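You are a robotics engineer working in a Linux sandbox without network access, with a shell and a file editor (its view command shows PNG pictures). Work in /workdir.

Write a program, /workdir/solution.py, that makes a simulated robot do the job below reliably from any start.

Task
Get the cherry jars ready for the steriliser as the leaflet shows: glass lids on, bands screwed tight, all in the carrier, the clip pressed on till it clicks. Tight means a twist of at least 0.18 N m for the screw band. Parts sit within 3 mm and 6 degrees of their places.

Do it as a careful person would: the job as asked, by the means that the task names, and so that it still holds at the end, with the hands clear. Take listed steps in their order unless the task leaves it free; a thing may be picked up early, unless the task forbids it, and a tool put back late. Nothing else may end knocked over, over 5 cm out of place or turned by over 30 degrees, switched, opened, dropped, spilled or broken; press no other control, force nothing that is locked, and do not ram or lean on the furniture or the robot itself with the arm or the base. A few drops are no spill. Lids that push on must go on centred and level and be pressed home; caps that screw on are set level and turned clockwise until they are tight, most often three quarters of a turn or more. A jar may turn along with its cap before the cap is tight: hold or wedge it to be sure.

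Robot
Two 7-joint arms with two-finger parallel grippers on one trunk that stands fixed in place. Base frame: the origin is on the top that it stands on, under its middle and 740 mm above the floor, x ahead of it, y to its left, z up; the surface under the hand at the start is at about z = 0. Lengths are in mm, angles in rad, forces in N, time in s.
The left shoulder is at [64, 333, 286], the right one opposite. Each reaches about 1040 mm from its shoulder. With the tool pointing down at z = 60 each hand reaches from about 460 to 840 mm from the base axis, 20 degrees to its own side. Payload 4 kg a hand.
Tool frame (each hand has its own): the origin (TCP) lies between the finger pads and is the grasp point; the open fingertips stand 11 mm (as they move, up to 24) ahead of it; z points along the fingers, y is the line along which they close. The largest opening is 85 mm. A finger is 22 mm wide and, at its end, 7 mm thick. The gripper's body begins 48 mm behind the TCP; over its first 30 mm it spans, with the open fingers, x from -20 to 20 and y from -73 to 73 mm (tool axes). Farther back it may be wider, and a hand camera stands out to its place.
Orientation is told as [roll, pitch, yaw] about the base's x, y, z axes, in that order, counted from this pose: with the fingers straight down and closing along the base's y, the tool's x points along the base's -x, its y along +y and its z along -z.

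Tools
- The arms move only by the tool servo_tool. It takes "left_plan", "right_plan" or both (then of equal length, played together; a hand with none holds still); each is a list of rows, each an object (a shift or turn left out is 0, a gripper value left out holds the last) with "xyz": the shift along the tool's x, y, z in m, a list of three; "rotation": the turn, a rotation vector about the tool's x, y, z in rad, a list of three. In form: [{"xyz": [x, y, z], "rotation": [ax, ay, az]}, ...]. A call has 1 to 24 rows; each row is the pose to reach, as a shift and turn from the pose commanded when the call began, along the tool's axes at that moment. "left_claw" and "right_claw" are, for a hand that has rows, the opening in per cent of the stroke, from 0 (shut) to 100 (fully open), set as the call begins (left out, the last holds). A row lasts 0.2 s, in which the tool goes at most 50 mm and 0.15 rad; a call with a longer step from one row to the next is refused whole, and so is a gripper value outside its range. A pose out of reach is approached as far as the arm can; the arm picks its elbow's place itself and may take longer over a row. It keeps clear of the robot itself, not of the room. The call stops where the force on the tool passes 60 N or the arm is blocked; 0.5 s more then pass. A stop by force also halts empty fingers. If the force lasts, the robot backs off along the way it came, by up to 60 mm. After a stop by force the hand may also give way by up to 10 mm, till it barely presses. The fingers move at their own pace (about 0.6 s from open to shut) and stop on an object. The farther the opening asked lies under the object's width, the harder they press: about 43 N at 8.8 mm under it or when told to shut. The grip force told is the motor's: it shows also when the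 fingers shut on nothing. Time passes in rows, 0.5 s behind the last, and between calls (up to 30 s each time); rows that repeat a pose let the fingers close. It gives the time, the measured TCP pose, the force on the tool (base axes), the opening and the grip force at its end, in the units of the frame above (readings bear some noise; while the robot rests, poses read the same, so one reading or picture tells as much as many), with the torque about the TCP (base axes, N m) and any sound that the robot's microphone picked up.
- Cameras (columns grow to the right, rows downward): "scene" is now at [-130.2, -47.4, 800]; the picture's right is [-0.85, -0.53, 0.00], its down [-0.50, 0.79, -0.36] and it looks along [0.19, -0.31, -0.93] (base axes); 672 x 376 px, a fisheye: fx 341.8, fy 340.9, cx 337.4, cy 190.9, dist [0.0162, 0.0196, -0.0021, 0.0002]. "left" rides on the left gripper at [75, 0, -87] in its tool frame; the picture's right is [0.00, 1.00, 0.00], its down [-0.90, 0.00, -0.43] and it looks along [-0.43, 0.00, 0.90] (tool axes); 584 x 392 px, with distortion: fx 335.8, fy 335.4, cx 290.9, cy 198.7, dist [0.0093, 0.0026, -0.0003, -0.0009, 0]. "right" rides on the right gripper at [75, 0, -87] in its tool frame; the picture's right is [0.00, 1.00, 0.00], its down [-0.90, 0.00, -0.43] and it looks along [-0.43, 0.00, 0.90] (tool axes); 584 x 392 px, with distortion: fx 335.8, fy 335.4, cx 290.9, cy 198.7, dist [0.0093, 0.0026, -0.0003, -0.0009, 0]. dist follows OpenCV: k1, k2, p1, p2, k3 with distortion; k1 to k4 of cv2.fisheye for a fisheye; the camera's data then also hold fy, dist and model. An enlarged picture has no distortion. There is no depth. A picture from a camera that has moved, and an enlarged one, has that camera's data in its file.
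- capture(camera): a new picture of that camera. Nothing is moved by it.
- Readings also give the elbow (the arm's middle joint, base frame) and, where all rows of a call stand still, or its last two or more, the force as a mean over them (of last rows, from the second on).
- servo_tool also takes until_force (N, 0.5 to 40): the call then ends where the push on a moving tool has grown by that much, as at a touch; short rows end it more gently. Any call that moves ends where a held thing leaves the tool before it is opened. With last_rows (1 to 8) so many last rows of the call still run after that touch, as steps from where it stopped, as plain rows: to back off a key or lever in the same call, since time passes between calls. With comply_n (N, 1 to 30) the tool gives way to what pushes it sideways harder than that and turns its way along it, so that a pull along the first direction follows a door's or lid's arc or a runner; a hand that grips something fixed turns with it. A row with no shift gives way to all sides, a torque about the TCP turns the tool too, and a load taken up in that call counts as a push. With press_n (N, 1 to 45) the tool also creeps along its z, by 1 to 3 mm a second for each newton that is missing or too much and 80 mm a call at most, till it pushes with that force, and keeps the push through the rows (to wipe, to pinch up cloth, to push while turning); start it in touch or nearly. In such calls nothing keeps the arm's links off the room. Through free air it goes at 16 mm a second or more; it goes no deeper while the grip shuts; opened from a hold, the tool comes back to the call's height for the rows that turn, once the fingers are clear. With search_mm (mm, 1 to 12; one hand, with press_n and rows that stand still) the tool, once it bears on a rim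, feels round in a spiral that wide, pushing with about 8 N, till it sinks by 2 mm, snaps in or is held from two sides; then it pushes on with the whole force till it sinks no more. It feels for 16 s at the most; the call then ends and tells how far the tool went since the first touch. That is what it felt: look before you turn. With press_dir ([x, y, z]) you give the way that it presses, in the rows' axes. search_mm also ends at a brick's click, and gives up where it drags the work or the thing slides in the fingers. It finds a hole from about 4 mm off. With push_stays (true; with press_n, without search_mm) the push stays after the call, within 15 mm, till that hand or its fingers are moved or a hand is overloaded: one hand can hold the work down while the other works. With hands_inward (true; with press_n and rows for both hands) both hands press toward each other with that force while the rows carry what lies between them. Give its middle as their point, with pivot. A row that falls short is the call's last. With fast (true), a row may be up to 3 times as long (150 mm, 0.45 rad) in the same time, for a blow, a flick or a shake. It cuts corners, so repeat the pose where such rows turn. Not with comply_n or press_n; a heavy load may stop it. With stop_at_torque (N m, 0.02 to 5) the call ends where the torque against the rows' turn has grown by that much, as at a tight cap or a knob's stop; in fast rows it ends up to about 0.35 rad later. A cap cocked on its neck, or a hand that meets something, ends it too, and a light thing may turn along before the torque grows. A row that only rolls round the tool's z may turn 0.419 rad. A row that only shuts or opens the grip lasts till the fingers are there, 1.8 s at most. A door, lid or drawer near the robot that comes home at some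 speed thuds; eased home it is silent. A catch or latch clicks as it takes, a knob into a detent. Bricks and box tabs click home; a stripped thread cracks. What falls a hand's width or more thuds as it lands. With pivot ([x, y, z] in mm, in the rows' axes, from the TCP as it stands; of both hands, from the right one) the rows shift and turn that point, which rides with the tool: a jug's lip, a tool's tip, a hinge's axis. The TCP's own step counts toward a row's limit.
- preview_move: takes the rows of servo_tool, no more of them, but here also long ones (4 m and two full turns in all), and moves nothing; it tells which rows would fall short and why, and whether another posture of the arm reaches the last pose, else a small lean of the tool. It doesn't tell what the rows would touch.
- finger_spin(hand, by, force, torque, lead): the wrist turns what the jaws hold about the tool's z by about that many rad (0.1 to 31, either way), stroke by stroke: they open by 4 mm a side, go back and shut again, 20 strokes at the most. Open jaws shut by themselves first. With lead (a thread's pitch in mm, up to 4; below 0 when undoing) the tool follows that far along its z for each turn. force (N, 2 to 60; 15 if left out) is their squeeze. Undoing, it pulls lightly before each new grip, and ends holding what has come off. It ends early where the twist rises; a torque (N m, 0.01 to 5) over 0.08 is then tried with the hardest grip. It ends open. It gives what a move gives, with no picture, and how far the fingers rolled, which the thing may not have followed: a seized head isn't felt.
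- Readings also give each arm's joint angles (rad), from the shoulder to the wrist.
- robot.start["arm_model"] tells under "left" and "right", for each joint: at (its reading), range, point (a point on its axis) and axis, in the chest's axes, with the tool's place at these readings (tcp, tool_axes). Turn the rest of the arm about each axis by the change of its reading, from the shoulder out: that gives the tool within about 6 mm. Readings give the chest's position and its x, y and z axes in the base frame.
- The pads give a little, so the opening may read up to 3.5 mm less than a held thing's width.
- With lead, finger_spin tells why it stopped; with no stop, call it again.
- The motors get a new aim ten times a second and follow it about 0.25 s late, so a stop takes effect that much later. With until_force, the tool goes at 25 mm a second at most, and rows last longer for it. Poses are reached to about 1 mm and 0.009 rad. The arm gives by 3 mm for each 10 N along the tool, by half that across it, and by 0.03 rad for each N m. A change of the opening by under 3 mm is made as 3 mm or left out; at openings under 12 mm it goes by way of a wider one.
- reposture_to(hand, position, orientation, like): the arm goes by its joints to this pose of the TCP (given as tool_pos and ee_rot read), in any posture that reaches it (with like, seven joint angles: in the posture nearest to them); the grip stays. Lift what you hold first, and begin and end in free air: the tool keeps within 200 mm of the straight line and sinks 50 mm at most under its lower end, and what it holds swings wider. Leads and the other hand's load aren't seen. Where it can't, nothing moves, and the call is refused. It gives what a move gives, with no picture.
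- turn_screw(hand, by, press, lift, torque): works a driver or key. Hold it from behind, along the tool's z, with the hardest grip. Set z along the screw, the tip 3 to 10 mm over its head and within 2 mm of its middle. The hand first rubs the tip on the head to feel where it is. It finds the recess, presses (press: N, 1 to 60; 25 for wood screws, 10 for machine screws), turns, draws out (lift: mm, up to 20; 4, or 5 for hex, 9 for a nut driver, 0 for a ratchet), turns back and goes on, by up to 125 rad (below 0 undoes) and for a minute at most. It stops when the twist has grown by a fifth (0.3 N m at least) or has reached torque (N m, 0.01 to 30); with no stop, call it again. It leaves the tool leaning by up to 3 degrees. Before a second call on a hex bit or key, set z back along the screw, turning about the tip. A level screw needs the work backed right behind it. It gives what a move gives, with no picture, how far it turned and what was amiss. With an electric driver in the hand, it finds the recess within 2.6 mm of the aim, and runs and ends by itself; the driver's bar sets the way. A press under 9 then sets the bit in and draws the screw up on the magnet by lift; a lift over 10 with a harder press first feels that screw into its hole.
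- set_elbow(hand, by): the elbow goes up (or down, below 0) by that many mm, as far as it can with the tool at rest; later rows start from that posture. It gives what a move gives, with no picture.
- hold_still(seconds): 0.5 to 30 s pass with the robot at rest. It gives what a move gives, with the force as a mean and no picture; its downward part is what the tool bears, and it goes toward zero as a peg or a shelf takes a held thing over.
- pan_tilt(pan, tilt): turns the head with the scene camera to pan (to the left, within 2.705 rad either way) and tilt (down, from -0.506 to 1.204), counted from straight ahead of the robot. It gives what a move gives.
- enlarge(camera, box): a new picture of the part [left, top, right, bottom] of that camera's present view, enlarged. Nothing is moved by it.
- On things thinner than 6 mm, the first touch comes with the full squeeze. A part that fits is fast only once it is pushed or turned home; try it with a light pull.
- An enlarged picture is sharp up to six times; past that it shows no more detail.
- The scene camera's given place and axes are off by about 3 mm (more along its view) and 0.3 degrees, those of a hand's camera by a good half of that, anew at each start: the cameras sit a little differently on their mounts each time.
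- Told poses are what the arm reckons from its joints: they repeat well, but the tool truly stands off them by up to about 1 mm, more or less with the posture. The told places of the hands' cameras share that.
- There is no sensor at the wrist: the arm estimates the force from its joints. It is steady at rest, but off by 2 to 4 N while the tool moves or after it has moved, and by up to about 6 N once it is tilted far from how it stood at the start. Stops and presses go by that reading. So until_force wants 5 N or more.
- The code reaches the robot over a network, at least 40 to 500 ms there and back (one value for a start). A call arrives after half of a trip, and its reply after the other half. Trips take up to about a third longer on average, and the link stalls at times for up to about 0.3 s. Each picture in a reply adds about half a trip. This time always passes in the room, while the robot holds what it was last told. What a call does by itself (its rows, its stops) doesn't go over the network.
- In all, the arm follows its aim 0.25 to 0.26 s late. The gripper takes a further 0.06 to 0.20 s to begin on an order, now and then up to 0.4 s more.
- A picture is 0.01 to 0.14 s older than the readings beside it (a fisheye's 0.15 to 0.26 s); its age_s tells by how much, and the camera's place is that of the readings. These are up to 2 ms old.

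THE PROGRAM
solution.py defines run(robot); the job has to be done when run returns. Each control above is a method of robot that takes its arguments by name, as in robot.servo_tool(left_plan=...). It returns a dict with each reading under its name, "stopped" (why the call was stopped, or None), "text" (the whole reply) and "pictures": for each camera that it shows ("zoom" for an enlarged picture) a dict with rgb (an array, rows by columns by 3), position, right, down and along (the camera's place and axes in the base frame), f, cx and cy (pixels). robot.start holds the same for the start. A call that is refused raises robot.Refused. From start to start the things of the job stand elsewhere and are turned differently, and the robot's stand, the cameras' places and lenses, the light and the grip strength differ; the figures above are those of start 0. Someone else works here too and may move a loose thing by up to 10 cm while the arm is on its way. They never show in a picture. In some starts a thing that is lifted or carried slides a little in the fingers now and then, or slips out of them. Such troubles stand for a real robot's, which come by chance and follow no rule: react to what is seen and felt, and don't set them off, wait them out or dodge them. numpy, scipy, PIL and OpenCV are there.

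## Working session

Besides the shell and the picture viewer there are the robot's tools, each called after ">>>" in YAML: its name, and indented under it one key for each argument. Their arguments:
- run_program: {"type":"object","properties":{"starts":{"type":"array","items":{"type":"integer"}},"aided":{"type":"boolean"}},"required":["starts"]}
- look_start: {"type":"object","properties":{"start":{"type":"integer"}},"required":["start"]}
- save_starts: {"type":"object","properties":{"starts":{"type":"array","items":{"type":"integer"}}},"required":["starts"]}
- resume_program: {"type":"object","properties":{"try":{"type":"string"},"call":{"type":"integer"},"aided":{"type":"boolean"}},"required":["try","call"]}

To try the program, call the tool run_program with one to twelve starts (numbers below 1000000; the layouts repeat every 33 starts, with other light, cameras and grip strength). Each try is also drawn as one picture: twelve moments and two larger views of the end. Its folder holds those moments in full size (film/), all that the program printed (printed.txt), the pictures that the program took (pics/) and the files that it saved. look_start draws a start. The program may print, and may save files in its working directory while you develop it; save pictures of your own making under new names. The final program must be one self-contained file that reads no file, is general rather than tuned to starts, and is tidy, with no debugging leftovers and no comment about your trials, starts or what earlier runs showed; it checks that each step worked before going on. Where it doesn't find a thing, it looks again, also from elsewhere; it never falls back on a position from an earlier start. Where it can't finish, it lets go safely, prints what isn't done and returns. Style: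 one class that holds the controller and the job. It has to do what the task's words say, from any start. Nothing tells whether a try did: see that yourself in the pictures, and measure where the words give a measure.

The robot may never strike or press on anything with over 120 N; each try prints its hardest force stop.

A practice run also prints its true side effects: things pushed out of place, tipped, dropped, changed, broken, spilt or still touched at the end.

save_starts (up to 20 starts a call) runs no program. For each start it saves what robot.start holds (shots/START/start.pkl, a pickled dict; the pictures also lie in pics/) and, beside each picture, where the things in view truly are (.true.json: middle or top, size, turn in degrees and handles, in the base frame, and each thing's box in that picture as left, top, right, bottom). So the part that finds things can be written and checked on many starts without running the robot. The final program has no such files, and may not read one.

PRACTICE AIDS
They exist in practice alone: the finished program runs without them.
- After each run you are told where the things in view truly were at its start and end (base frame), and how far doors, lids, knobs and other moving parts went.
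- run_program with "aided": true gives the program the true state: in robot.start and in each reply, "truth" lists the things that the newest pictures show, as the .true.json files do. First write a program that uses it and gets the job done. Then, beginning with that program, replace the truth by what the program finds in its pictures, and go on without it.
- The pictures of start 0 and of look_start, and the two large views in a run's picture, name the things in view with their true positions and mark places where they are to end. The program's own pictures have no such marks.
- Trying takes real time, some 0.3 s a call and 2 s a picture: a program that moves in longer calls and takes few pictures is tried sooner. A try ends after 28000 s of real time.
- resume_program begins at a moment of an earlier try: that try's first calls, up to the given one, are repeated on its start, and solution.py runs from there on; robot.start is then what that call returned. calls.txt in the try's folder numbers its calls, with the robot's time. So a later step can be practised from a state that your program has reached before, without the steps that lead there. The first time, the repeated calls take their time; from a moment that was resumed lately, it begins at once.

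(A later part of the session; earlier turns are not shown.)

```bash
cd /workdir && cat src/a_head.py src/b_kin.py src/c_plan.py
```

```text
"""Gets the cherry jars ready for the steriliser.

The order is the leaflet's: jars into the carrier's rings, glass lids on, bands
screwed tight, clip pressed onto the post. Lengths are in mm, angles in rad.
A pose is (x, y, z, yaw, lean): the fingers always close along a level line, and
the hand may lean about that line.
"""
import itertools
import re
from types import SimpleNamespace

import cv2
import numpy as np
from scipy.sparse.csgraph import dijkstra
from scipy.spatial.transform import Rotation

SIDE = {"left": 1, "right": -1}
OTHER = {"left": "right", "right": "left"}
DOWN = np.diag([-1.0, 1.0, -1.0])
UP = np.array([0.0, 0.0, 1.0, 0.0, 0.0])
TURN = np.array([0.0, 0.0, 0.0, 1.0, 0.0])
YAWS = np.arange(24) * np.pi / 12
# The hand's lean as it takes a part and as it puts it down.
LEANS = [(lean, lean) for lean in (0, 0.17, -0.17, 0.33, -0.33)]
RELAY_LEANS = [(lean, lean) for lean in (0, 0.3, -0.3, 0.55, -0.55, 0.7, -0.7)]
QUARTER_TURNS = [(-0.2, 1.37), (-0.5, 1.07), (-0.78, 0.79), (0.6, -0.97), (0.9, -0.67)]
SHORT_TURNS = [(-0.1, 1.05), (-0.5, 0.85), (-0.8, 0.6), (0.45, -0.8), (0.8, -0.6)]

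# nip: height of the grip above the part's foot; depth: how far ahead of the TCP that lies;
# seat: height of the part's foot once it is set on its place.
KINDS = {
    "jar": SimpleNamespace(radius=26.0, height=78.0, width=52.0, nip=42.0, depth=8.0, seat=4.0),
    "lid": SimpleNamespace(radius=23.0, height=14.0, width=46.0, nip=11.5, depth=16.0, seat=76.0),
    "band": SimpleNamespace(radius=27.5, height=21.0, width=54.0, nip=13.0, depth=14.0, seat=77.0),
    "clip": SimpleNamespace(radius=52.0, height=28.0, width=27.0, nip=18.0, depth=14.5, seat=93.7),
}
# How a part may lie after a fall. turns: the leans that tip it so far that it comes to rest on its
# next face; rest: the height of the grip when it is let go.
FALLEN = {
    "lying jar": SimpleNamespace(radius=44.0, height=52.0, width=52.0, nip=26.0, depth=13.5,
                                 rest=39.0, turns=QUARTER_TURNS),
    "upturned jar": SimpleNamespace(radius=26.0, height=78.0, width=52.0, nip=44.0, depth=8.0,
                                    rest=26.0, turns=QUARTER_TURNS),
    "upturned lid": SimpleNamespace(radius=23.0, height=14.0, width=46.0, nip=14.2, depth=11.0,
                                    rest=19.0, turns=[(-0.8, 1.18)]),
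    "lying band": SimpleNamespace(radius=29.0, height=55.0, width=54.0, nip=27.0, depth=10.0,
                                  rest=18.0, turns=SHORT_TURNS),
    "upturned band": SimpleNamespace(radius=27.5, height=21.0, width=54.0, nip=14.5, depth=11.0,
                                     rest=27.0, turns=[(-0.88, 1.27), (-0.6, 0.97)]),
}
SHAPES = KINDS | FALLEN
RING_SPOTS = 47.5 * np.array([(np.cos(angle), np.sin(angle), 0) for angle in np.radians([0, 120, 240])])
BAND_DOWN = 71.0
PITCH = 4.0
GIVE = 0.33
HOVER = 90.0
CARRY_HEIGHTS = (128.0, 170.0, 230.0, 300.0)
FREE_Z = 200.0
# Ranges of turn for a hand on a band, counted from facing the carrier's post: middle and half width.
STROKES = ((0, 0.8), (0.2, 0.6), (-0.2, 0.6), (0.45, 0.4), (-0.45, 0.4), (0, 0.4), (0.7, 0.25), (-0.7, 0.25))
STROKE_LEANS = ((0,), (0.17, -0.17), (0.33, -0.33))
# Where a jar may be lifted for the second hand: share of the way to the open air between the arms, and height.
JAR_LIFTS = ((0, 0), (0, 50), (0, 105), (0, 160), (0.5, 160), (1, 160), (1, 260))
OPEN_AIR = np.array([320.0, 0.0])
TIGHT_STROKE = 0.25
TIGHT_TORQUE = 0.75
NUDGES = [(0, 0), (0, 0), (2.2, 0), (-2.2, 0), (0, 2), (0, -2), (0, 0), (4.5, 0), (-4.5, 0)]

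# The rigid part of a hand as balls in its tool frame: x, y, z, radius.
HAND_BALLS = np.array(
    [(0, y, -68, 21) for y in (-12, 12)]
    + [(0, 0, z, 39) for z in (-115, -150, -190, -230, -270)]
    + [(-41, y, z, 14) for y in (-8, 8) for z in (-91, -110)]
    + [(81, y, -101, 19) for y in (-8, 8)]
    + [(55, y, -155, 25) for y in (-26, 0, 26)]
    + [(52, 0, -118, 15), (0, 0, -309, 52)], float)
# The camera mast's bracket, pole and head as rods: one end, the other end, radius.
MAST_RODS = [((5, 0, 135), (-140, 0, 150), 40), ((-45, 0, 150), (-165, 0, 750), 32),
             ((-120, -40, 790), (-120, 40, 790), 70)]
MAST_FOOT = (-30, 0, 52, 120)
LEAFLET = SimpleNamespace(depth=193.0, height=265.0, slant=0.47)
FURNITURE_TOP = 300.0
UNSEEN = (0, 0, 1e4, LEAFLET.height)

# Edges of an open finger's pad in the tool frame, each from one end to the other.
PAD_EDGES = [((11.3, 43.7, 5.7), (11.3, 43.7, -24)), ((11.3, 48.6, -3), (11.3, 48.6, -24)),
             ((11.3, 43, 7.5), (11.3, 48, 7.5)), ((11.3, 44, -26.3), (11.3, 48, -26.3)),
             ((6, 42.3, 8.5), (-7, 42.3, 8.5))]
# The circles that show as edges: radius, height, and seen on the near side (1), the far side (-1) or both.
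RIMS = {
    "jar": [(19, 65.6, -1), (19.3, 77.5, 1), (23.1, 63.7, 1), (25.8, 2, 1)],
    "mouth": [(19, 65.6, -1), (19.3, 77.5, 1), (23.1, 63.7, 1)],
    "lid": [(23, 11.8, -1), (23.2, 8.3, 1)],
    "band": [(16.6, 20.8, 0), (25.9, 21, 0), (27.2, 0, 1)],
    "clip": [(4.3, 28, 0), (13.5, 28, 0), (44, 3, 0), (51.5, 3, 0)],
    "carrier": [(83.6, 11.3, 0), (87, 11.3, 0)],
    "ring": [(28.5, 21, 0), (31.5, 21, 0)],
    "upturned jar": [(22, 74.5, 0), (25.8, 76, -1)],
    "upturned lid": [(19, 10.5, 0), (23, 8.5, 0)],
    "upturned band": [(17, 2, -1), (25.2, 21, 0), (27.3, 21, -1)],
}
# The circles that span the outline of a lying part: radius, and place along its axis from its middle.
BODIES = {"lying jar": [(22, -35.5), (23, 12), (19, 23)], "lying band": [(27.4, -10.5), (26.8, 10.5)]}
# What a close picture must show of a thing: the contrast of its edges,
# and the share of a colour on a circle of that radius at that height.
TOPS = {
    "jar": (0.46, 0.42, "red", 16, 50),
    "mouth": (0.5, 0.35, "red", 12, 64),
    "lid": (0.33, 0.7, "pale", 17, 14),
    "band": (0.5, 0.7, "brass", 21.5, 21),
    "clip": (0.5, 0.55, "red", 9, 28),
    "lying jar": (0.52, 0.6, "red", 12, 35),
    "upturned jar": (0.5, 0.6, "red", 16, 74),
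    "upturned lid": (0.5, 0.5, "orange", 20.7, 9),
    "lying band": (0.54, 0.6, "brass", 6, 53),
    "upturned band": (0.6, 0.6, "brass", 24, 21),
}
# The colours by which a thing is known, each on a circle: colour, radius, height, shift toward the camera.
SIGNS = {
    "jar": [("red", 8, 35, 12), ("fruit", 12, 68, 0)],
    "lid": [("pale", 8, 14, 0), ("pale", 17, 14, 0)],
    "band": [("brass", 21.5, 21, 0), ("dark", 11, 21, 0)],
    "clip": [("red", 9, 28, 0), ("grey", 47.5, 3, 0)],
    "carrier": [("grey", 78, 12, 0), ("grey", 66, 12, 0)],
}
CELL = 10.0
CELLS = np.stack(np.meshgrid(np.arange(-600, 1100, CELL), np.arange(-1000, 1200, CELL), 0), -1)[:, :, 0]
VANTAGES = (0.3, 1.9, -0.4)
CIRCLE = np.c_[np.cos(np.arange(48) * np.pi / 24), np.sin(np.arange(48) * np.pi / 24), np.zeros(48)]
# From the logarithms of red, green and blue to warmth, greenness and lightness.
TINTS = np.array([[1, -1 / 2, 1 / 3], [0, 1, 1 / 3], [-1, -1 / 2, 1 / 3]], np.float32)


class JarPacker:
    """The controller and the job."""

    def __init__(self, robot):
        self.robot = robot
        self.state = dict(robot.start)
        self.arms = {hand: self.read_arm(robot.start["arm_model"][hand]) for hand in SIDE}
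        self.parked = {hand: self.posture(hand, self.park_pose(hand)[None])[0] for hand in SIDE}
        self.aims = {hand: self.tool(hand) for hand in SIDE}
        self.mounts = {hand: np.zeros(3) for hand in SIDE}
        self.busy = None
        self.sounds = []
        self.misses = []
        self.loose = []
        self.leaflets = []
        self.clutter = [UNSEEN]
        self.table = self.carrier = None
        self.upset = set()
        self.clip_on = False
        self.rings = [SimpleNamespace(at=None, holds=[], seat=0.0, tight=False) for _ in range(3)]

    # ------------------------------------------------------------------ kinematics

    def read_arm(self, model):
        """The arm's joints in the base frame."""
        chest = np.array(self.state["chest position"], float)
        points = np.array(model["point"], float) + chest
        axes = np.array(model["axis"], float)
        axes /= np.linalg.norm(axes, axis=1, keepdims=True)
        return SimpleNamespace(
            points=points, axes=axes, skew=np.cross(np.eye(3)[None], axes[:, None]),
            at=np.array(model["at"], float), limits=np.array(model["range"], float),
            tcp=np.array(model["tcp"]) + chest,
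            tool=Rotation.from_matrix(np.array(model["tool_axes"]).T).as_matrix(),
            shoulder=np.r_[points[0, :2], points[1, 2]], links=(420.8, 314.3, 309.5))

    @staticmethod
    def wrap(angle):
        return (angle + np.pi) % (2 * np.pi) - np.pi

    @staticmethod
    def frame(pose):
        """The tool's axes, as columns, at these poses."""
        c, s = np.cos(pose[..., 3]), np.sin(pose[..., 3])
        cl, sl = np.cos(pose[..., 4]), np.sin(pose[..., 4])
        rows = [[-c * cl, -s, -c * sl], [-s * cl, c, -s * sl], [sl, 0 * c, -cl]]
        return np.stack([np.stack(row, -1) for row in rows], -2)

    def chain(self, hand, q):
        """Joint points, joint axes, TCP and tool axes for a batch of postures."""
        arm = self.arms[hand]
        turn, shift = np.tile(np.eye(3), (len(q), 1, 1)), np.zeros((len(q), 3))
        points, axes = [], []
        for point, axis, skew, angle in zip(arm.points, arm.axes, arm.skew, (q - arm.at).T):
            points.append(turn @ point + shift)
            axes.append(turn @ axis)
            angle = angle[:, None, None]
            turn = turn @ (np.eye(3) + np.sin(angle) * skew + (1 - np.cos(angle)) * (skew @ skew))
            shift = points[-1] - turn @ point
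        return np.stack(points, 1), np.stack(axes, 1), turn @ arm.tcp + shift, turn @ arm.tool

    def pursue(self, hand, q, poses, steps):
        """Goes to the poses with the least joint motion, as the arm's servo does."""
        wanted = self.frame(poses)
        for _ in range(steps):
            points, axes, tcp, tool = self.chain(hand, q)
            error = np.c_[(poses[:, :3] - tcp) / 300, np.cross(tool, wanted, axis=1).sum(2) / 2]
            jac = np.concatenate([np.cross(axes, tcp[:, None] - points) / 300, axes], 2)
            gram = jac.transpose(0, 2, 1) @ jac + 1e-4 * np.eye(6)
            q = q + np.clip((jac @ np.linalg.solve(gram, error[..., None]))[..., 0], -0.4, 0.4)
        return q, np.linalg.norm(error, axis=1)

    def posture(self, hand, poses, bend=1):
        """Elbow-up postures for these poses, with the wrist bent down (1) or up (-1)."""
        arm, side, tool = self.arms[hand], SIDE[hand], self.frame(poses)
        upper, fore, last = arm.links
        x, y, z = (poses[:, :3] - last * tool[..., 2] - arm.shoulder).T
        cosine = (x * x + y * y + z * z - upper ** 2 - fore ** 2) / (2 * upper * fore)
        elbow, swing = np.arccos(np.clip(cosine, -1, 1)), np.arctan2(y, x)
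        pitch = np.arctan2(np.hypot(x, y), z) - np.arctan2(
            fore * np.sin(elbow), upper + fore * np.cos(elbow))
        forearm = Rotation.from_euler("ZY", np.c_[swing, pitch + elbow]).as_matrix()
        m = forearm.transpose(0, 2, 1) @ tool * [-1, -1, 1]
        q = np.c_[-side * swing, pitch, 0 * x, elbow,
                  side * np.arctan2(bend * m[:, 1, 2], bend * m[:, 0, 2]),
                  bend * np.arccos(np.clip(m[:, 2, 2], -1, 1)),
                  side * np.arctan2(bend * m[:, 2, 1], -bend * m[:, 2, 0])]
        return self.pursue(hand, q, poses, 3)[0]

    def park_pose(self, hand, swing=1.12, reach=400.0):
        """Out of the way and in line with the head's view, with the hand's camera looking down."""
        swing *= SIDE[hand]
        place = self.arms[hand].shoulder[:2] + reach * np.array([np.cos(swing), np.sin(swing)])
        return np.r_[place, 430.0, swing + np.pi, 0.0]

    # ------------------------------------------------------------------ clearance

    @staticmethod
    def tip(opening):
        """How far the fingertips stand ahead of the TCP."""
        return 11 + 13.5 * np.sqrt(max(0.0, 1 - (opening / 85) ** 2))

    def balls(self, hand, q, opening):
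        """The hand, forearm and upper arm as balls: centres per posture, and radii."""
        tip, pad = self.tip(opening), opening / 2
        finger = [(x, pad + 6.5, tip - back, 7) for x in (-5, 5) for back in (7, 18, 30)]
        finger += [(0, pad + 16, tip - 47, 16), (0, pad / 2 + 35, tip / 2 - 64, 17), (0, 54, -82, 17)]
        own = np.vstack([finger, np.array(finger) * [1, -1, 1, 1], HAND_BALLS])
        points, _, tcp, tool = self.chain(hand, q)
        share = np.linspace(0.2, 1, 5)[:, None]
        links = [points[:, a, None] * (1 - share) + points[:, b, None] * share for a, b in ((5, 3), (3, 1))]
        centres = np.concatenate([tcp[:, None] + own[:, :3] @ tool.transpose(0, 2, 1)] + links, 1)
        return centres, np.r_[own[:, 3], [48] * 5, [54] * 5]

    def columns(self, skip=()):
        """What stands on the table as upright cylinders with a margin: x, y, radius, top."""
        found = [MAST_FOOT, *self.clutter, *((*arm.shoulder[:2], 56, 290) for arm in self.arms.values())]
        for part in self.loose:
            if not any(part is other for other in skip):
                axis = np.array([np.cos(part.heading), np.sin(part.heading)])
                found += [(*(part.at[:2] + along * axis), KINDS[part.kind].radius + 5, SHAPES[part.shape].height + 4)
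                          for along in ((-20, 0, 20) if part.shape == "lying jar" else (0,))]
        if self.carrier is not None:
            found += [(*self.carrier[:2], 85, 16), (*self.carrier[:2], 8, 94), (*self.carrier[:2], 5, 115)]
            for ring in self.rings:
                filled = ring.holds and not any(ring is other for other in skip)
                found.append((*ring.at, 29, 84 + 8 * (len(ring.holds) - 1)) if filled else (*ring.at, 31, 25))
        return np.array(found, float)

    def distance(self, points, skip=()):
        """How far these points are from everything but the arms and the table."""
        columns = self.columns(skip)
        x, y, z = (points[..., i, None] for i in range(3))
        aside, above = np.hypot(x - columns[:, 0], y - columns[:, 1]) - columns[:, 2], z - columns[:, 3]
        outside = np.hypot(np.maximum(aside, 0), np.maximum(above, 0))
        least = (outside + np.minimum(np.maximum(aside, above), 0)).min(-1)
        shoulders = [(arm.shoulder - [0, 0, 75], arm.shoulder, 68) for arm in self.arms.values()]
        for start, end, radius in MAST_RODS + shoulders:
            offset, rod = points - start, np.subtract(end, start)
            along = np.clip(offset @ rod / (rod @ rod), 0, 1)
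            least = np.minimum(least, np.linalg.norm(offset - along[..., None] * rod, axis=-1) - radius)
        for x0, y0, facing, half in self.leaflets:
            c, s = np.cos(facing), np.sin(facing)
            dx, dy, z = points[..., 0] - x0, points[..., 1] - y0, points[..., 2]
            deep, wide = dx * c + dy * s, np.abs(dy * c - dx * s) - half
< truncated lines 279-341 >
...ctan2(wrist[:, 1], wrist[:, 0]), np.hypot(*wrist.T)
        roll = self.wrap(ends[:, 3] - swing - np.pi)
        swing, reach, roll, height, lean = np.linspace(*np.c_[swing, reach, roll, ends[:, 2], ends[:, 4]], 100).T
        reach += bulge * np.sin(np.linspace(0, np.pi, 100))
        path = np.c_[reach * np.cos(swing), reach * np.sin(swing), height, swing + roll, lean]
        path[:, 3] += start[3] - path[0, 3]
        path[:, :2] += arm.shoulder[:2] + arm.links[2] * self.frame(path)[:, :2, 2]
        steps = np.diff(path, axis=0, prepend=path[:1])
        shifts, turns = np.linalg.norm(steps[:, :3], axis=1), np.linalg.norm(steps[:, 3:], axis=1)
        rows = np.maximum(shifts / 32, turns / 0.1).cumsum()
        marks = np.linspace(0, rows[-1], int(rows[-1]) + 2)
        return np.array([np.interp(marks, rows, values) for values in path.T]).T

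    def rate_columns(self, hand, poses, opening, skip):
        """Margins for coming straight down from free air to each of these poses."""
        entries = poses.copy()
        entries[:, 2] = np.maximum(poses[:, 2] + HOVER, FREE_Z)
        share = np.array([0, 0.4, 0.7, 0.85, 1])[:, None]
        paths = entries[:, None] * (1 - share) + poses[:, None] * share
        return self.rehearse(hand, self.posture(hand, entries), paths, opening, skip)[0], entries

    def plan_carries(self, part, goals, leans):
        """Yields ways to take the part to one of the goals, the most comfortable first."""
        shape, options = SHAPES[part.shape], []
        for hand, (lean, tipped) in itertools.product(SIDE, leans):
            yaws = YAWS
            if part.shape.startswith("lying"):
                yaws = part.heading + np.array([0, np.pi])[[tipped <= lean, tipped >= lean]]
            takes = self.grip_pose(part.shape, part.at, yaws, lean)
            take_room, entries = self.rate_columns(hand, takes, shape.width + 20, [part])
            if take_room.max() <= 0:
                continue
            postures = self.posture(hand, entries)
            take_cost = 150 / (take_room.clip(0) + 2) + self.distaste(part.kind, part.at, yaws)
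            for goal in goals:
                foot = goal.foot if tipped == lean else goal.foot + [0, 0, shape.rest - shape.nip]
                puts = self.grip_pose(part.shape, foot, goal.yaws, tipped)
                put_room, above = self.rate_columns(hand, puts, shape.width + 12, [part, goal.ring])
                wrist_turns = np.abs(postures[:, None] - self.posture(hand, above))[..., [4, 6]].sum(2)
                cost = (take_cost[:, None] + 100 / (put_room.clip(0) + 2) + goal.costs
                        + 2 * wrist_turns + 50 * abs(lean) - 5 * lean + 3 * (hand != self.busy)
                        + np.linalg.norm(goal.foot - part.at) / 100 + self.distaste(part.kind, goal.foot, goal.yaws))
                cost[(take_room[:, None] <= 0) | (put_room <= 0)] = np.inf
                for flat in np.argsort(cost, axis=None)[:12:4]:
                    i, j = np.unravel_index(flat, cost.shape)
                    if np.isfinite(cost[i, j]):
                        options.append(SimpleNamespace(cost=cost[i, j], hand=hand, part=part, goal=goal,
                                                       entry=entries[i], q=postures[i], take=takes[i], put=puts[j]))
        options.sort(key=lambda plan: plan.cost)
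        yield from (plan for plan in options[:10] if self.plan_lift(plan, CARRY_HEIGHTS[:2]))
        yield from filter(self.plan_lift, options)

    def plan_lift(self, plan, heights=CARRY_HEIGHTS):
        """Adds the lowest clear path from the grip to where the camera sees the goal past the part."""
        hand, part, take, shape = plan.hand, plan.part, plan.take, SHAPES[plan.part.shape]
        room, q = self.rehearse(hand, plan.q[None], self.line(plan.entry, take)[None], shape.width + 20, [part])
        if room[0] <= 0:
            return False
        lookout = plan.put + UP * max(heights[0] - plan.goal.foot[2], HOVER)
        if part.shape in KINDS:
            back = 20 + (lookout[2] - plan.put[2]) * np.tan(lookout[4])
            lookout[:2] += back * np.array([np.cos(lookout[3]), np.sin(lookout[3])])
        for height, bulge in itertools.product(heights, (0, 50, -50, 110)):
            level = take[2] - part.at[2] + height
            arc = self.sweep(hand, *(np.r_[pose[:2], max(level, pose[2]), pose[3:]] for pose in (take, lookout)), bulge)
            stops = [arc[-1], *(np.r_[place, arc[-1, 3:]] for place in (
                lookout[:3], (*plan.put[:2], lookout[2]), plan.put[:3]))]
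            legs = [self.line(take, arc[0]), arc[1:], *itertools.starmap(self.line, itertools.pairwise(stops))]
            load = arc[:, :3] + shape.depth * self.frame(arc)[..., 2]
            if self.distance(load, [part]).min() <= min(shape.radius, shape.nip) + 8:
                continue
            room, _ = self.rehearse(hand, q, np.vstack(legs)[None], shape.width + 4, [part, plan.goal.ring])
            if room[0] > 0:
                plan.path = np.vstack(legs[:3])
                return True
        return False

    def missed(self, name, place):
        """The yaws at which taking or putting such a part has failed at this place."""
        return [pose[3] for kind, pose in self.misses if kind == name and np.linalg.norm(pose[:2] - place[:2]) < 30]

    def distaste(self, name, place, yaws):
        """The added cost of trying again what has failed."""
        return sum(20 * (abs(self.wrap(yaws - yaw)) < 0.4) for yaw in self.missed(name, place))

    def ring_goal(self, name, ring):
        """A place in the carrier. The fingers go past its post and the neighbouring jars."""
        inward = np.arctan2(*(self.carrier[:2] - ring.at)[::-1])
        offsets = np.linspace(-0.75, 0.75, 7)
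        sides = (0,) if name == "jar" else (0, np.pi)
        yaws = np.concatenate([inward + side + offsets for side in sides])
        return SimpleNamespace(ring=ring, foot=np.r_[ring.at, KINDS[name].seat], yaws=yaws,
                               costs=np.tile(4 * abs(offsets), len(sides)))

    def post_goal(self):
        return SimpleNamespace(ring=None, foot=np.r_[self.carrier[:2], KINDS["clip"].seat], yaws=YAWS, costs=0)

    def table_goals(self, part, shared=True):
        """Free spots on the table near the part, either where both hands reach upright or where only one does."""
        spots = CELLS[::2, ::2][self.on_table(CELLS[::2, ::2], 70)]
        room = self.distance(spots + [0, 0, 5], [part]) - SHAPES[part.shape].radius
        near, far = np.sort([np.hypot(*(spots - arm.shoulder)[:, :2].T) for arm in self.arms.values()], 0)
        good = (room > 12) & (near > 280) & (near < 660) & (((far < 660) & (spots[:, 0] > 130)) == shared)
        cost = np.where(good, np.linalg.norm(spots - part.at, axis=1) / 10 - np.minimum(room, 45), np.inf)
        if part.shape in FALLEN:
            cost -= np.minimum(self.distance(spots + [0, 0, 160], [part]), 160) / 4
        goals = []
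        while len(goals) < 4 and np.isfinite(cost).any():
            spot = spots[cost.argmin()]
            goals.append(SimpleNamespace(ring=None, foot=spot, yaws=YAWS, costs=0))
            cost[np.linalg.norm(spots - spot, axis=1) < 70] = np.inf
        return goals

    def plan_fetches(self, name):
        """Yields ways to get on with the parts of this kind.

        Where none can go straight to its place, a fallen one is turned, one is moved to a handier
        spot, or a part that lies in its way is.
        """
        parts = sorted((part for part in self.loose if part.kind == name),
                       key=lambda part: np.linalg.norm(part.at[:2] - self.carrier[:2]))
        goals = [self.post_goal()] if name == "clip" else [
            self.ring_goal(name, ring) for ring in self.rings if len(ring.holds) == list(KINDS).index(name)]
        for part in parts:
            if part.shape in KINDS:
                yield from self.plan_carries(part, goals, LEANS)
        for shared, part in itertools.product((True, False), parts):
            if part.shape in FALLEN:
                yield from self.plan_carries(part, self.table_goals(part, shared), FALLEN[part.shape].turns)
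        neighbours = [other for other in self.loose if other.kind != name and any(
            np.linalg.norm(other.at - part.at) < SHAPES[other.shape].radius + SHAPES[part.shape].radius + 35
            for part in parts)]
        for part in parts + neighbours:
            yield from self.plan_carries(part, self.table_goals(part), RELAY_LEANS)

    def plan_strokes(self, ring, leans):
        """Grips on a band, each with the widest range of turn that is clear, the widest first."""
        inward = np.arctan2(*(self.carrier[:2] - ring.at)[::-1])
        found = []
        for hand, lean, side in itertools.product(SIDE, leans, (0, np.pi)):
            for middle, half in STROKES:
                grip = self.grip_pose("band", np.r_[ring.at, BAND_DOWN], inward + side + middle, lean)
                entry = np.r_[grip[:2], FREE_Z, grip[3:]]
                there, back = (self.orbit(grip, angle, 0.25) for angle in (-half, half))
                path = np.vstack([self.line(entry, grip), there, there[::-1], back, back[::-1], grip])
                q = self.posture(hand, entry[None])
                room, low = self.rehearse(hand, q, path[None], 62, [ring])
                if room[0] > 0:
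                    found.append(SimpleNamespace(hand=hand, entry=entry, q=q[0], grip=grip,
                                                 low=low, half=half, path=path))
                    break
        return sorted(found, key=lambda top: (-top.half, top.hand != self.busy))

    def plan_twists(self, ring, leans):
        """Yields ways to tighten a band with one hand while the other holds the jar.

        Where the second hand can't get at the jar in its ring, the first one lifts it.
        """
        tops = self.plan_strokes(ring, leans)
        for share, height in JAR_LIFTS:
            shift, options = (*(share * (OPEN_AIR - ring.at)), height), []
            for top, roll in itertools.product(tops, (0, -0.5, 0.5, -1.1, 1.1)):
                if height == 0 and abs(roll) + TIGHT_STROKE > top.half:
                    continue
                raised, end = top.grip + UP * height, top.grip + [*shift, 0, 0]
                lift = np.vstack([self.line(top.grip, raised), self.line(raised, end),
                                  self.orbit(end, roll - TIGHT_STROKE)])
                room, high = self.rehearse(top.hand, top.low, lift[None], 62, [ring])
                if room[0] <= 0:
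                    continue
                turned = np.vstack([lift[-1], self.orbit(lift[-1], 2 * TIGHT_STROKE, 0.3)])
                stroke = self.pursue(top.hand, np.repeat(high, len(turned), 0), turned, 5)[0]
                if self.margin(top.hand, stroke, 62, [ring]).min() <= 0:
                    continue
                centres, radii = self.balls(top.hand, stroke, 62)
                swept = centres.reshape(1, -1, 3), np.tile(radii, len(stroke))
                for cost, hold in self.plan_holds(OTHER[top.hand], ring, np.add((*ring.at, 4), shift), swept):
                    cost += abs(roll) + 3 * (top.hand != self.busy)
                    options.append((cost, SimpleNamespace(top=top, lift=lift, hold=hold, shift=shift)))
            for _, plan in sorted(options, key=lambda option: option[0])[:4]:
                helper = OTHER[plan.top.hand]
                waiting = self.balls(plan.top.hand, plan.top.q[None], 62)
                if self.plan_route(helper, self.parked[helper], plan.hold.q, waiting):
                    yield plan

    def plan_holds(self, hand, ring, foot, top):
        """Ways for this hand to take the body of a jar, whose foot is at that place, from the side."""
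        leans = (1.15, 1.28, 1.45) + (-1.15, -1.4) * int(foot[2] > 100)
        yaw, lean = (grid.ravel() for grid in np.meshgrid(np.arange(36) * np.pi / 18, leans))
        grips = np.c_[np.tile(foot + [0, 0, 42 if foot[2] < 10 else 28], (len(yaw), 1)), yaw, lean]
        grips[:, :3] -= 4 * self.frame(grips)[..., 2]
        found = []
        for bend in (-1, 1):
            q = self.posture(hand, grips, bend)
            near = grips[(self.margin(hand, q, 70, [ring], top) > 0) & (q[:, 0] < 1.5)]
            if not len(near):
                continue
            backs = near.copy()
            backs[:, :3] -= 65 * self.frame(near)[..., 2]
            entries = backs.copy()
            entries[:, 2] = np.maximum(backs[:, 2], 180)
            entries[:, :2] -= 50 * self.frame(near)[:, :2, 2]
            paths = np.hstack([np.linspace(entries, backs, 5, axis=1), np.linspace(backs, near, 5, axis=1)[:, 1:]])
            q = self.posture(hand, entries, bend)
            room = self.rehearse(hand, q, paths, 70, [ring], top)[0]
            for i in np.argsort(-room)[:2]:
                if room[i] > 2:
                    cost = 100 / (room[i] + 2) + np.abs(q[i] - self.parked[hand]).max()
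                    found.append((cost, SimpleNamespace(entry=entries[i], q=q[i], back=backs[i], grip=near[i])))
        return found

    def plan_route(self, hand, start, goal, other):
        """Postures to pass on a clear way through joint space, or None."""
        def room(q):
            return np.minimum(self.margin(hand, q, 85, (), other), self.chain(hand, q)[2][:, 2] - floor)

        def penalty(a, b):
            rooms = room(np.linspace(a, b, 3 + int(np.abs(b - a).max() / 0.06)))
            least = rooms[1:-1].min() - min(0, rooms[0] - 2, rooms[-1] - 2)
            return 1e6 if least <= 0 else max(0.0, min(25, rooms[0], rooms[-1]) - least) / 3

        floor = min(FREE_Z, *self.chain(hand, np.array([start, goal]))[2][:, 2]) - 40
        if penalty(start, goal) < 1:
            return [goal]
        random = np.random.default_rng(0)
        share = np.clip(random.uniform(-1.5, 2.5, (600, 1)) + random.normal(0, 0.7, (600, 7)), 0, 1)
        noise = random.normal([0, -0.5, 0, -0.2, 0, 0, 0], [0.3, 0.35, 0.1, 0.4, 0.3, 0.3, 0.2], (600, 7))
        nodes = start + share * (goal - start) + noise * random.uniform(0.2, 1.2, (600, 1))
        nodes = np.vstack([start, goal, nodes[room(nodes) > 25][:200]])
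        costs = 1 + np.linalg.norm((nodes[:, None] - nodes) * [1.5, 1.5, 1, 1.2, 0.7, 0.7, 0.3], axis=2) ** 1.3
        checked = set()
        for _ in range(300):
            total, before = dijkstra(costs, indices=1, return_predecessors=True)
            if total[0] >= 1e6:
                break
            way = [0]
            while way[-1] != 1:
                way.append(before[way[-1]])
            fresh = [edge for edge in itertools.pairwise(way) if edge not in checked]
            if not fresh:
                return list(nodes[way[1:]])
            for a, b in fresh:
                checked.add((a, b))
                costs[a, b] = costs[b, a] = costs[a, b] + penalty(nodes[a], nodes[b])
        return None
```

```bash
cd /workdir && sed -n 118,160p src/b_kin.py; sed -n 1,32p src/c_plan.py; cat src/d_move.py
```

```text
            offset, rod = points - start, np.subtract(end, start)
            along = np.clip(offset @ rod / (rod @ rod), 0, 1)
            least = np.minimum(least, np.linalg.norm(offset - along[..., None] * rod, axis=-1) - radius)
        for x0, y0, facing, half in self.leaflets:
            c, s = np.cos(facing), np.sin(facing)
            dx, dy, z = points[..., 0] - x0, points[..., 1] - y0, points[..., 2]
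            deep, wide = dx * c + dy * s, np.abs(dy * c - dx * s) - half
            face = z * np.sin(LEAFLET.slant) - deep * np.cos(LEAFLET.slant)
            section = np.max([face, deep - LEAFLET.depth, z - LEAFLET.height], 0)
            beyond = np.maximum(LEAFLET.depth + 10 - deep, z - FURNITURE_TOP)
            least = np.min([least, np.hypot(np.maximum(section, 0), np.maximum(wide, 0)) - 12, beyond], 0)
        return least

    def margin(self, hand, q, opening, skip=(), other=None):
        """Room to spare in mm for each posture; a joint's nearness to its stop counts too."""
        centres, radii = self.balls(hand, q, opening)
        room = (self.distance(centres[:, :-3], skip) - radii[:-3]).min(1)
        room = np.minimum(room, 8 * ((centres[..., 2] - radii)[:, :-10].min(1) - 1))
        theirs, sizes = other or self.balls(OTHER[hand], self.parked[OTHER[hand]][None], 85)
        pairs = ((centres, radii, theirs, sizes + 3),
                 (centres[:, :-11], radii[:-11], centres[:, -5:], radii[-5:] + 8))
        for first, first_radii, second, second_radii in pairs:
            squares = (first ** 2).sum(-1)[..., None] + (second ** 2).sum(-1)[:, None]
            apart = np.sqrt(np.abs(squares - 2 * first @ second.transpose(0, 2, 1)))
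            room = np.minimum(room, (apart - first_radii[:, None] - second_radii).min((1, 2)))
        limits = self.arms[hand].limits
        slack = np.minimum(q - limits[:, 0], limits[:, 1] - q) - [0.1, 0.1, 0.1, 0.05, 0.1, 0.08, 0.1]
        return np.min([room, 200 * slack.min(1), 200 * (q[:, 3] - 0.3)], 0)

    def rehearse(self, hand, q, paths, opening, skip=(), other=None, grace=0.0):
        """Plays a batch of paths in the model; gives each one's least margin and last posture."""
        least = np.full(len(paths), 30.0)
        for poses in paths.transpose(1, 0, 2):
            alive = least > 0
            if not alive.any():
                break
            q = q.copy()
            q[alive], error = self.pursue(hand, q[alive], poses[alive], 3)
            room = self.margin(hand, q[alive], opening, skip, other) + grace
            least[alive] = np.minimum(least[alive], np.where(error < 0.02, room, -1))
        return least, q

    # ------------------------------------------------------------------ planning

    @staticmethod
    def line(start, end, step=35.0, turn=0.12):
        """Poses from start (left out) to end, in short steps."""
        change = end - start
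        count = max(np.linalg.norm(change[:3]) / step, np.linalg.norm(change[3:]) / turn, 1)
        return np.linspace(start, end, int(np.ceil(count)) + 1)[1:]

    def grip_pose(self, name, foot, yaw, lean):
        """Where the TCP is when it holds a part whose foot is at this place."""
        shape = SHAPES[name]
        pose = np.stack(np.broadcast_arrays(foot[0], foot[1], foot[2] + shape.nip + 3 * abs(lean), yaw, lean), -1)
        pose[..., :3] -= shape.depth * self.frame(pose)[..., 2]
        return pose

    def orbit(self, pose, angle, turn=0.12):
        """The path that turns a gripped band about its own axis; an angle above 0 is clockwise from above."""
        path = self.line(pose, pose - TURN * angle, turn=turn)
        path[:, :3] += KINDS["band"].depth * (self.frame(pose)[:, 2] - self.frame(path)[..., 2])
        return path

    def sweep(self, hand, start, end, bulge):
        """A level path round the arm's own base, which keeps the wrist's roll within its range."""
        arm = self.arms[hand]
        ends = np.array([start, end])
        wrist = ends[:, :2] - arm.links[2] * self.frame(ends)[:, :2, 2] - arm.shoulder[:2]
        swing, reach = np.arctan2(wrist[:, 1], wrist[:, 0]), np.hypot(*wrist.T)
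        roll = self.wrap(ends[:, 3] - swing - np.pi)
        swing, reach, roll, height, lean = np.linspace(*np.c_[swing, reach, roll, ends[:, 2], ends[:, 4]], 100).T
        reach += bulge * np.sin(np.linspace(0, np.pi, 100))
        path = np.c_[reach * np.cos(swing), reach * np.sin(swing), height, swing + roll, lean]
    # ------------------------------------------------------------------ motion

    def call(self, control, **arguments):
        """Uses one of the robot's controls and keeps its readings."""
        reply = getattr(self.robot, control)(**arguments)
        self.state.update(reply)
        self.sounds += re.findall("heard: (.*)", reply["text"])
        return reply

    def tool(self, hand):
        """The measured TCP and tool axes."""
        axes = Rotation.from_euler("xyz", self.state[hand + "_ee_rot"]).as_matrix() @ DOWN
        return np.array(self.state[hand + "_tool_pos"], float), axes

    def joints(self, hand):
        return np.array(self.state[hand + "_joint angles"], float)

    def pose(self, hand, like=None):
        """The pose last commanded, with its yaw counted like that of another pose."""
        tcp, axes = self.aims[hand]
        yaw = np.arctan2(-axes[0, 1], axes[1, 1])
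        if like is not None:
            yaw = like[3] + self.wrap(yaw - like[3])
        return np.r_[tcp, yaw, np.arctan2(axes[2, 0], -axes[2, 2])]

    def rows(self, hand, places, frames):
        """TCP places and tool axes as the rows that the robot takes."""
        tcp, axes = self.aims[hand]
        turns = Rotation.from_matrix(axes.T @ frames).as_rotvec()
        return {hand + "_plan": [{"xyz": shift.tolist(), "rotation": turn.tolist()}
                                 for shift, turn in zip((places - tcp) @ axes / 1000, turns)]}

    def follow(self, hand, path, frames=None, **options):
        """Plays a path and keeps track of the pose commanded. Gives the reason if it ended early."""
        frames = self.frame(path) if frames is None else frames
        for first in range(0, len(path), 24):
            places, turns = path[first:first + 24, :3], frames[first:first + 24]
            if "press_n" in options:
                options["press_dir"] = (-self.aims[hand][1][2]).tolist()
            try:
                reply = self.call("servo_tool", **self.rows(hand, places, turns), **options)
            except self.robot.Refused:
                return "refused"
            ended = reply["stopped"] or ("out of reach" if "out of reach" in reply["text"] else None)
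            tcp, axes = self.tool(hand)
            if ended:
                self.aims[hand] = tcp, axes
                return ended
            aim = places[-1].copy()
            if "press_n" in options:
                aim[2] = tcp[2] - GIVE * options["press_n"]
            elif np.linalg.norm(tcp - aim) > 2.5 and np.linalg.norm(self.state[hand + "_force"]) < 6:
                aim = tcp
            self.aims[hand] = aim, turns[-1]
        return None

    def move(self, hand, pose, step=35.0, opening=None, **options):
        """Goes straight to a pose. Gives the reason if it ended early, else None."""
        if opening is not None:
            options[hand + "_claw"] = opening / 0.85
        return self.follow(hand, self.line(self.pose(hand, pose), pose, step), **options)

    def roll(self, hand, angle, **options):
        return self.follow(hand, self.orbit(self.pose(hand), angle), **options)

    def grip(self, hand, opening):
        """Sets the opening and gives the width that the fingers came to."""
        self.call("servo_tool", **{hand + "_plan": [{}], hand + "_claw": min(100.0, opening / 0.85)})
        return self.state[hand + "_width"]

    def holds(self, hand, name):
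        """Whether the fingers are shut on such a part."""
        return abs(self.state[hand + "_width"] + 0.5 - KINDS[name].width) < 4

    def rise(self, hand, height):
        """Goes straight up to this height, if the hand is lower."""
        pose = self.pose(hand)
        if pose[2] > height - 1:
            return None
        path = self.line(pose, pose + UP * (height - pose[2]), 45.0)
        return self.follow(hand, path, np.tile(self.aims[hand][1], (len(path), 1, 1)))

    def feel(self, hand, pose):
        """Goes slowly toward a pose till it touches something. Gives how far from the pose it ends."""
        self.move(hand, pose, 6.0, until_force=8)
        return np.linalg.norm(self.tool(hand)[0] - pose[:3])

    def reachable(self, hand, path):
        """Asks the robot whether it can follow this path from where the hand is."""
        poses = path[np.unique(np.linspace(0, len(path) - 1, 24).round().astype(int))]
        return "fall short" not in self.call("preview_move", **self.rows(hand, poses[:, :3], self.frame(poses)))["text"]

    def travel(self, hand, goal):
        """Takes an empty hand through free air to a posture. Tells whether it got there."""
        other = self.balls(OTHER[hand], self.joints(OTHER[hand])[None], 85)
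        if np.abs(self.joints(hand) - goal).max() < 0.02:
            return True
        for height in (FREE_Z - 25, 300, 380):
            self.rise(hand, height)
            route = self.plan_route(hand, self.joints(hand), goal, other)
            if route is not None and all(self.swing(hand, via) for via in route):
                return True
        return False

    def swing(self, hand, goal):
        """Goes straight through joint space, in pieces that the robot accepts."""
        start = self.joints(hand)
        share = np.linspace(0, 1, 9)[:, None]
        for pieces in range(1, 7):
            stops = np.linspace(start, goal, pieces + 1)
            ways = [self.chain(hand, a + share * (b - a))[2] for a, b in itertools.pairwise(stops)]
            if all(np.linalg.norm(way - way[0] - share * (way[-1] - way[0]), axis=1).max() < 150
                   and way[:, 2].min() > min(way[0, 2], way[-1, 2]) - 30 for way in ways):
                break
        for q, tcp, axes in zip(stops[1:], *self.chain(hand, stops[1:])[2:]):
            try:
                reply = self.call("reposture_to", hand=hand, position=tcp.tolist(), like=q.tolist(),
                                  orientation=Rotation.from_matrix(axes @ DOWN).as_euler("xyz").tolist())
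            except self.robot.Refused:
                return False
            self.aims[hand] = self.tool(hand) if reply["stopped"] else (tcp, axes)
            if reply["stopped"]:
                return False
        return True

    def park(self, hand):
        if np.abs(self.joints(hand) - self.parked[hand]).max() > 0.15 and not self.travel(hand, self.parked[hand]):
            raise RuntimeError(f"the {hand} arm finds no way out")

    def send(self, hand, q):
        """Parks the other arm and takes this one to a posture."""
        self.park(OTHER[hand])
        self.busy = hand
        return self.travel(hand, q)
```

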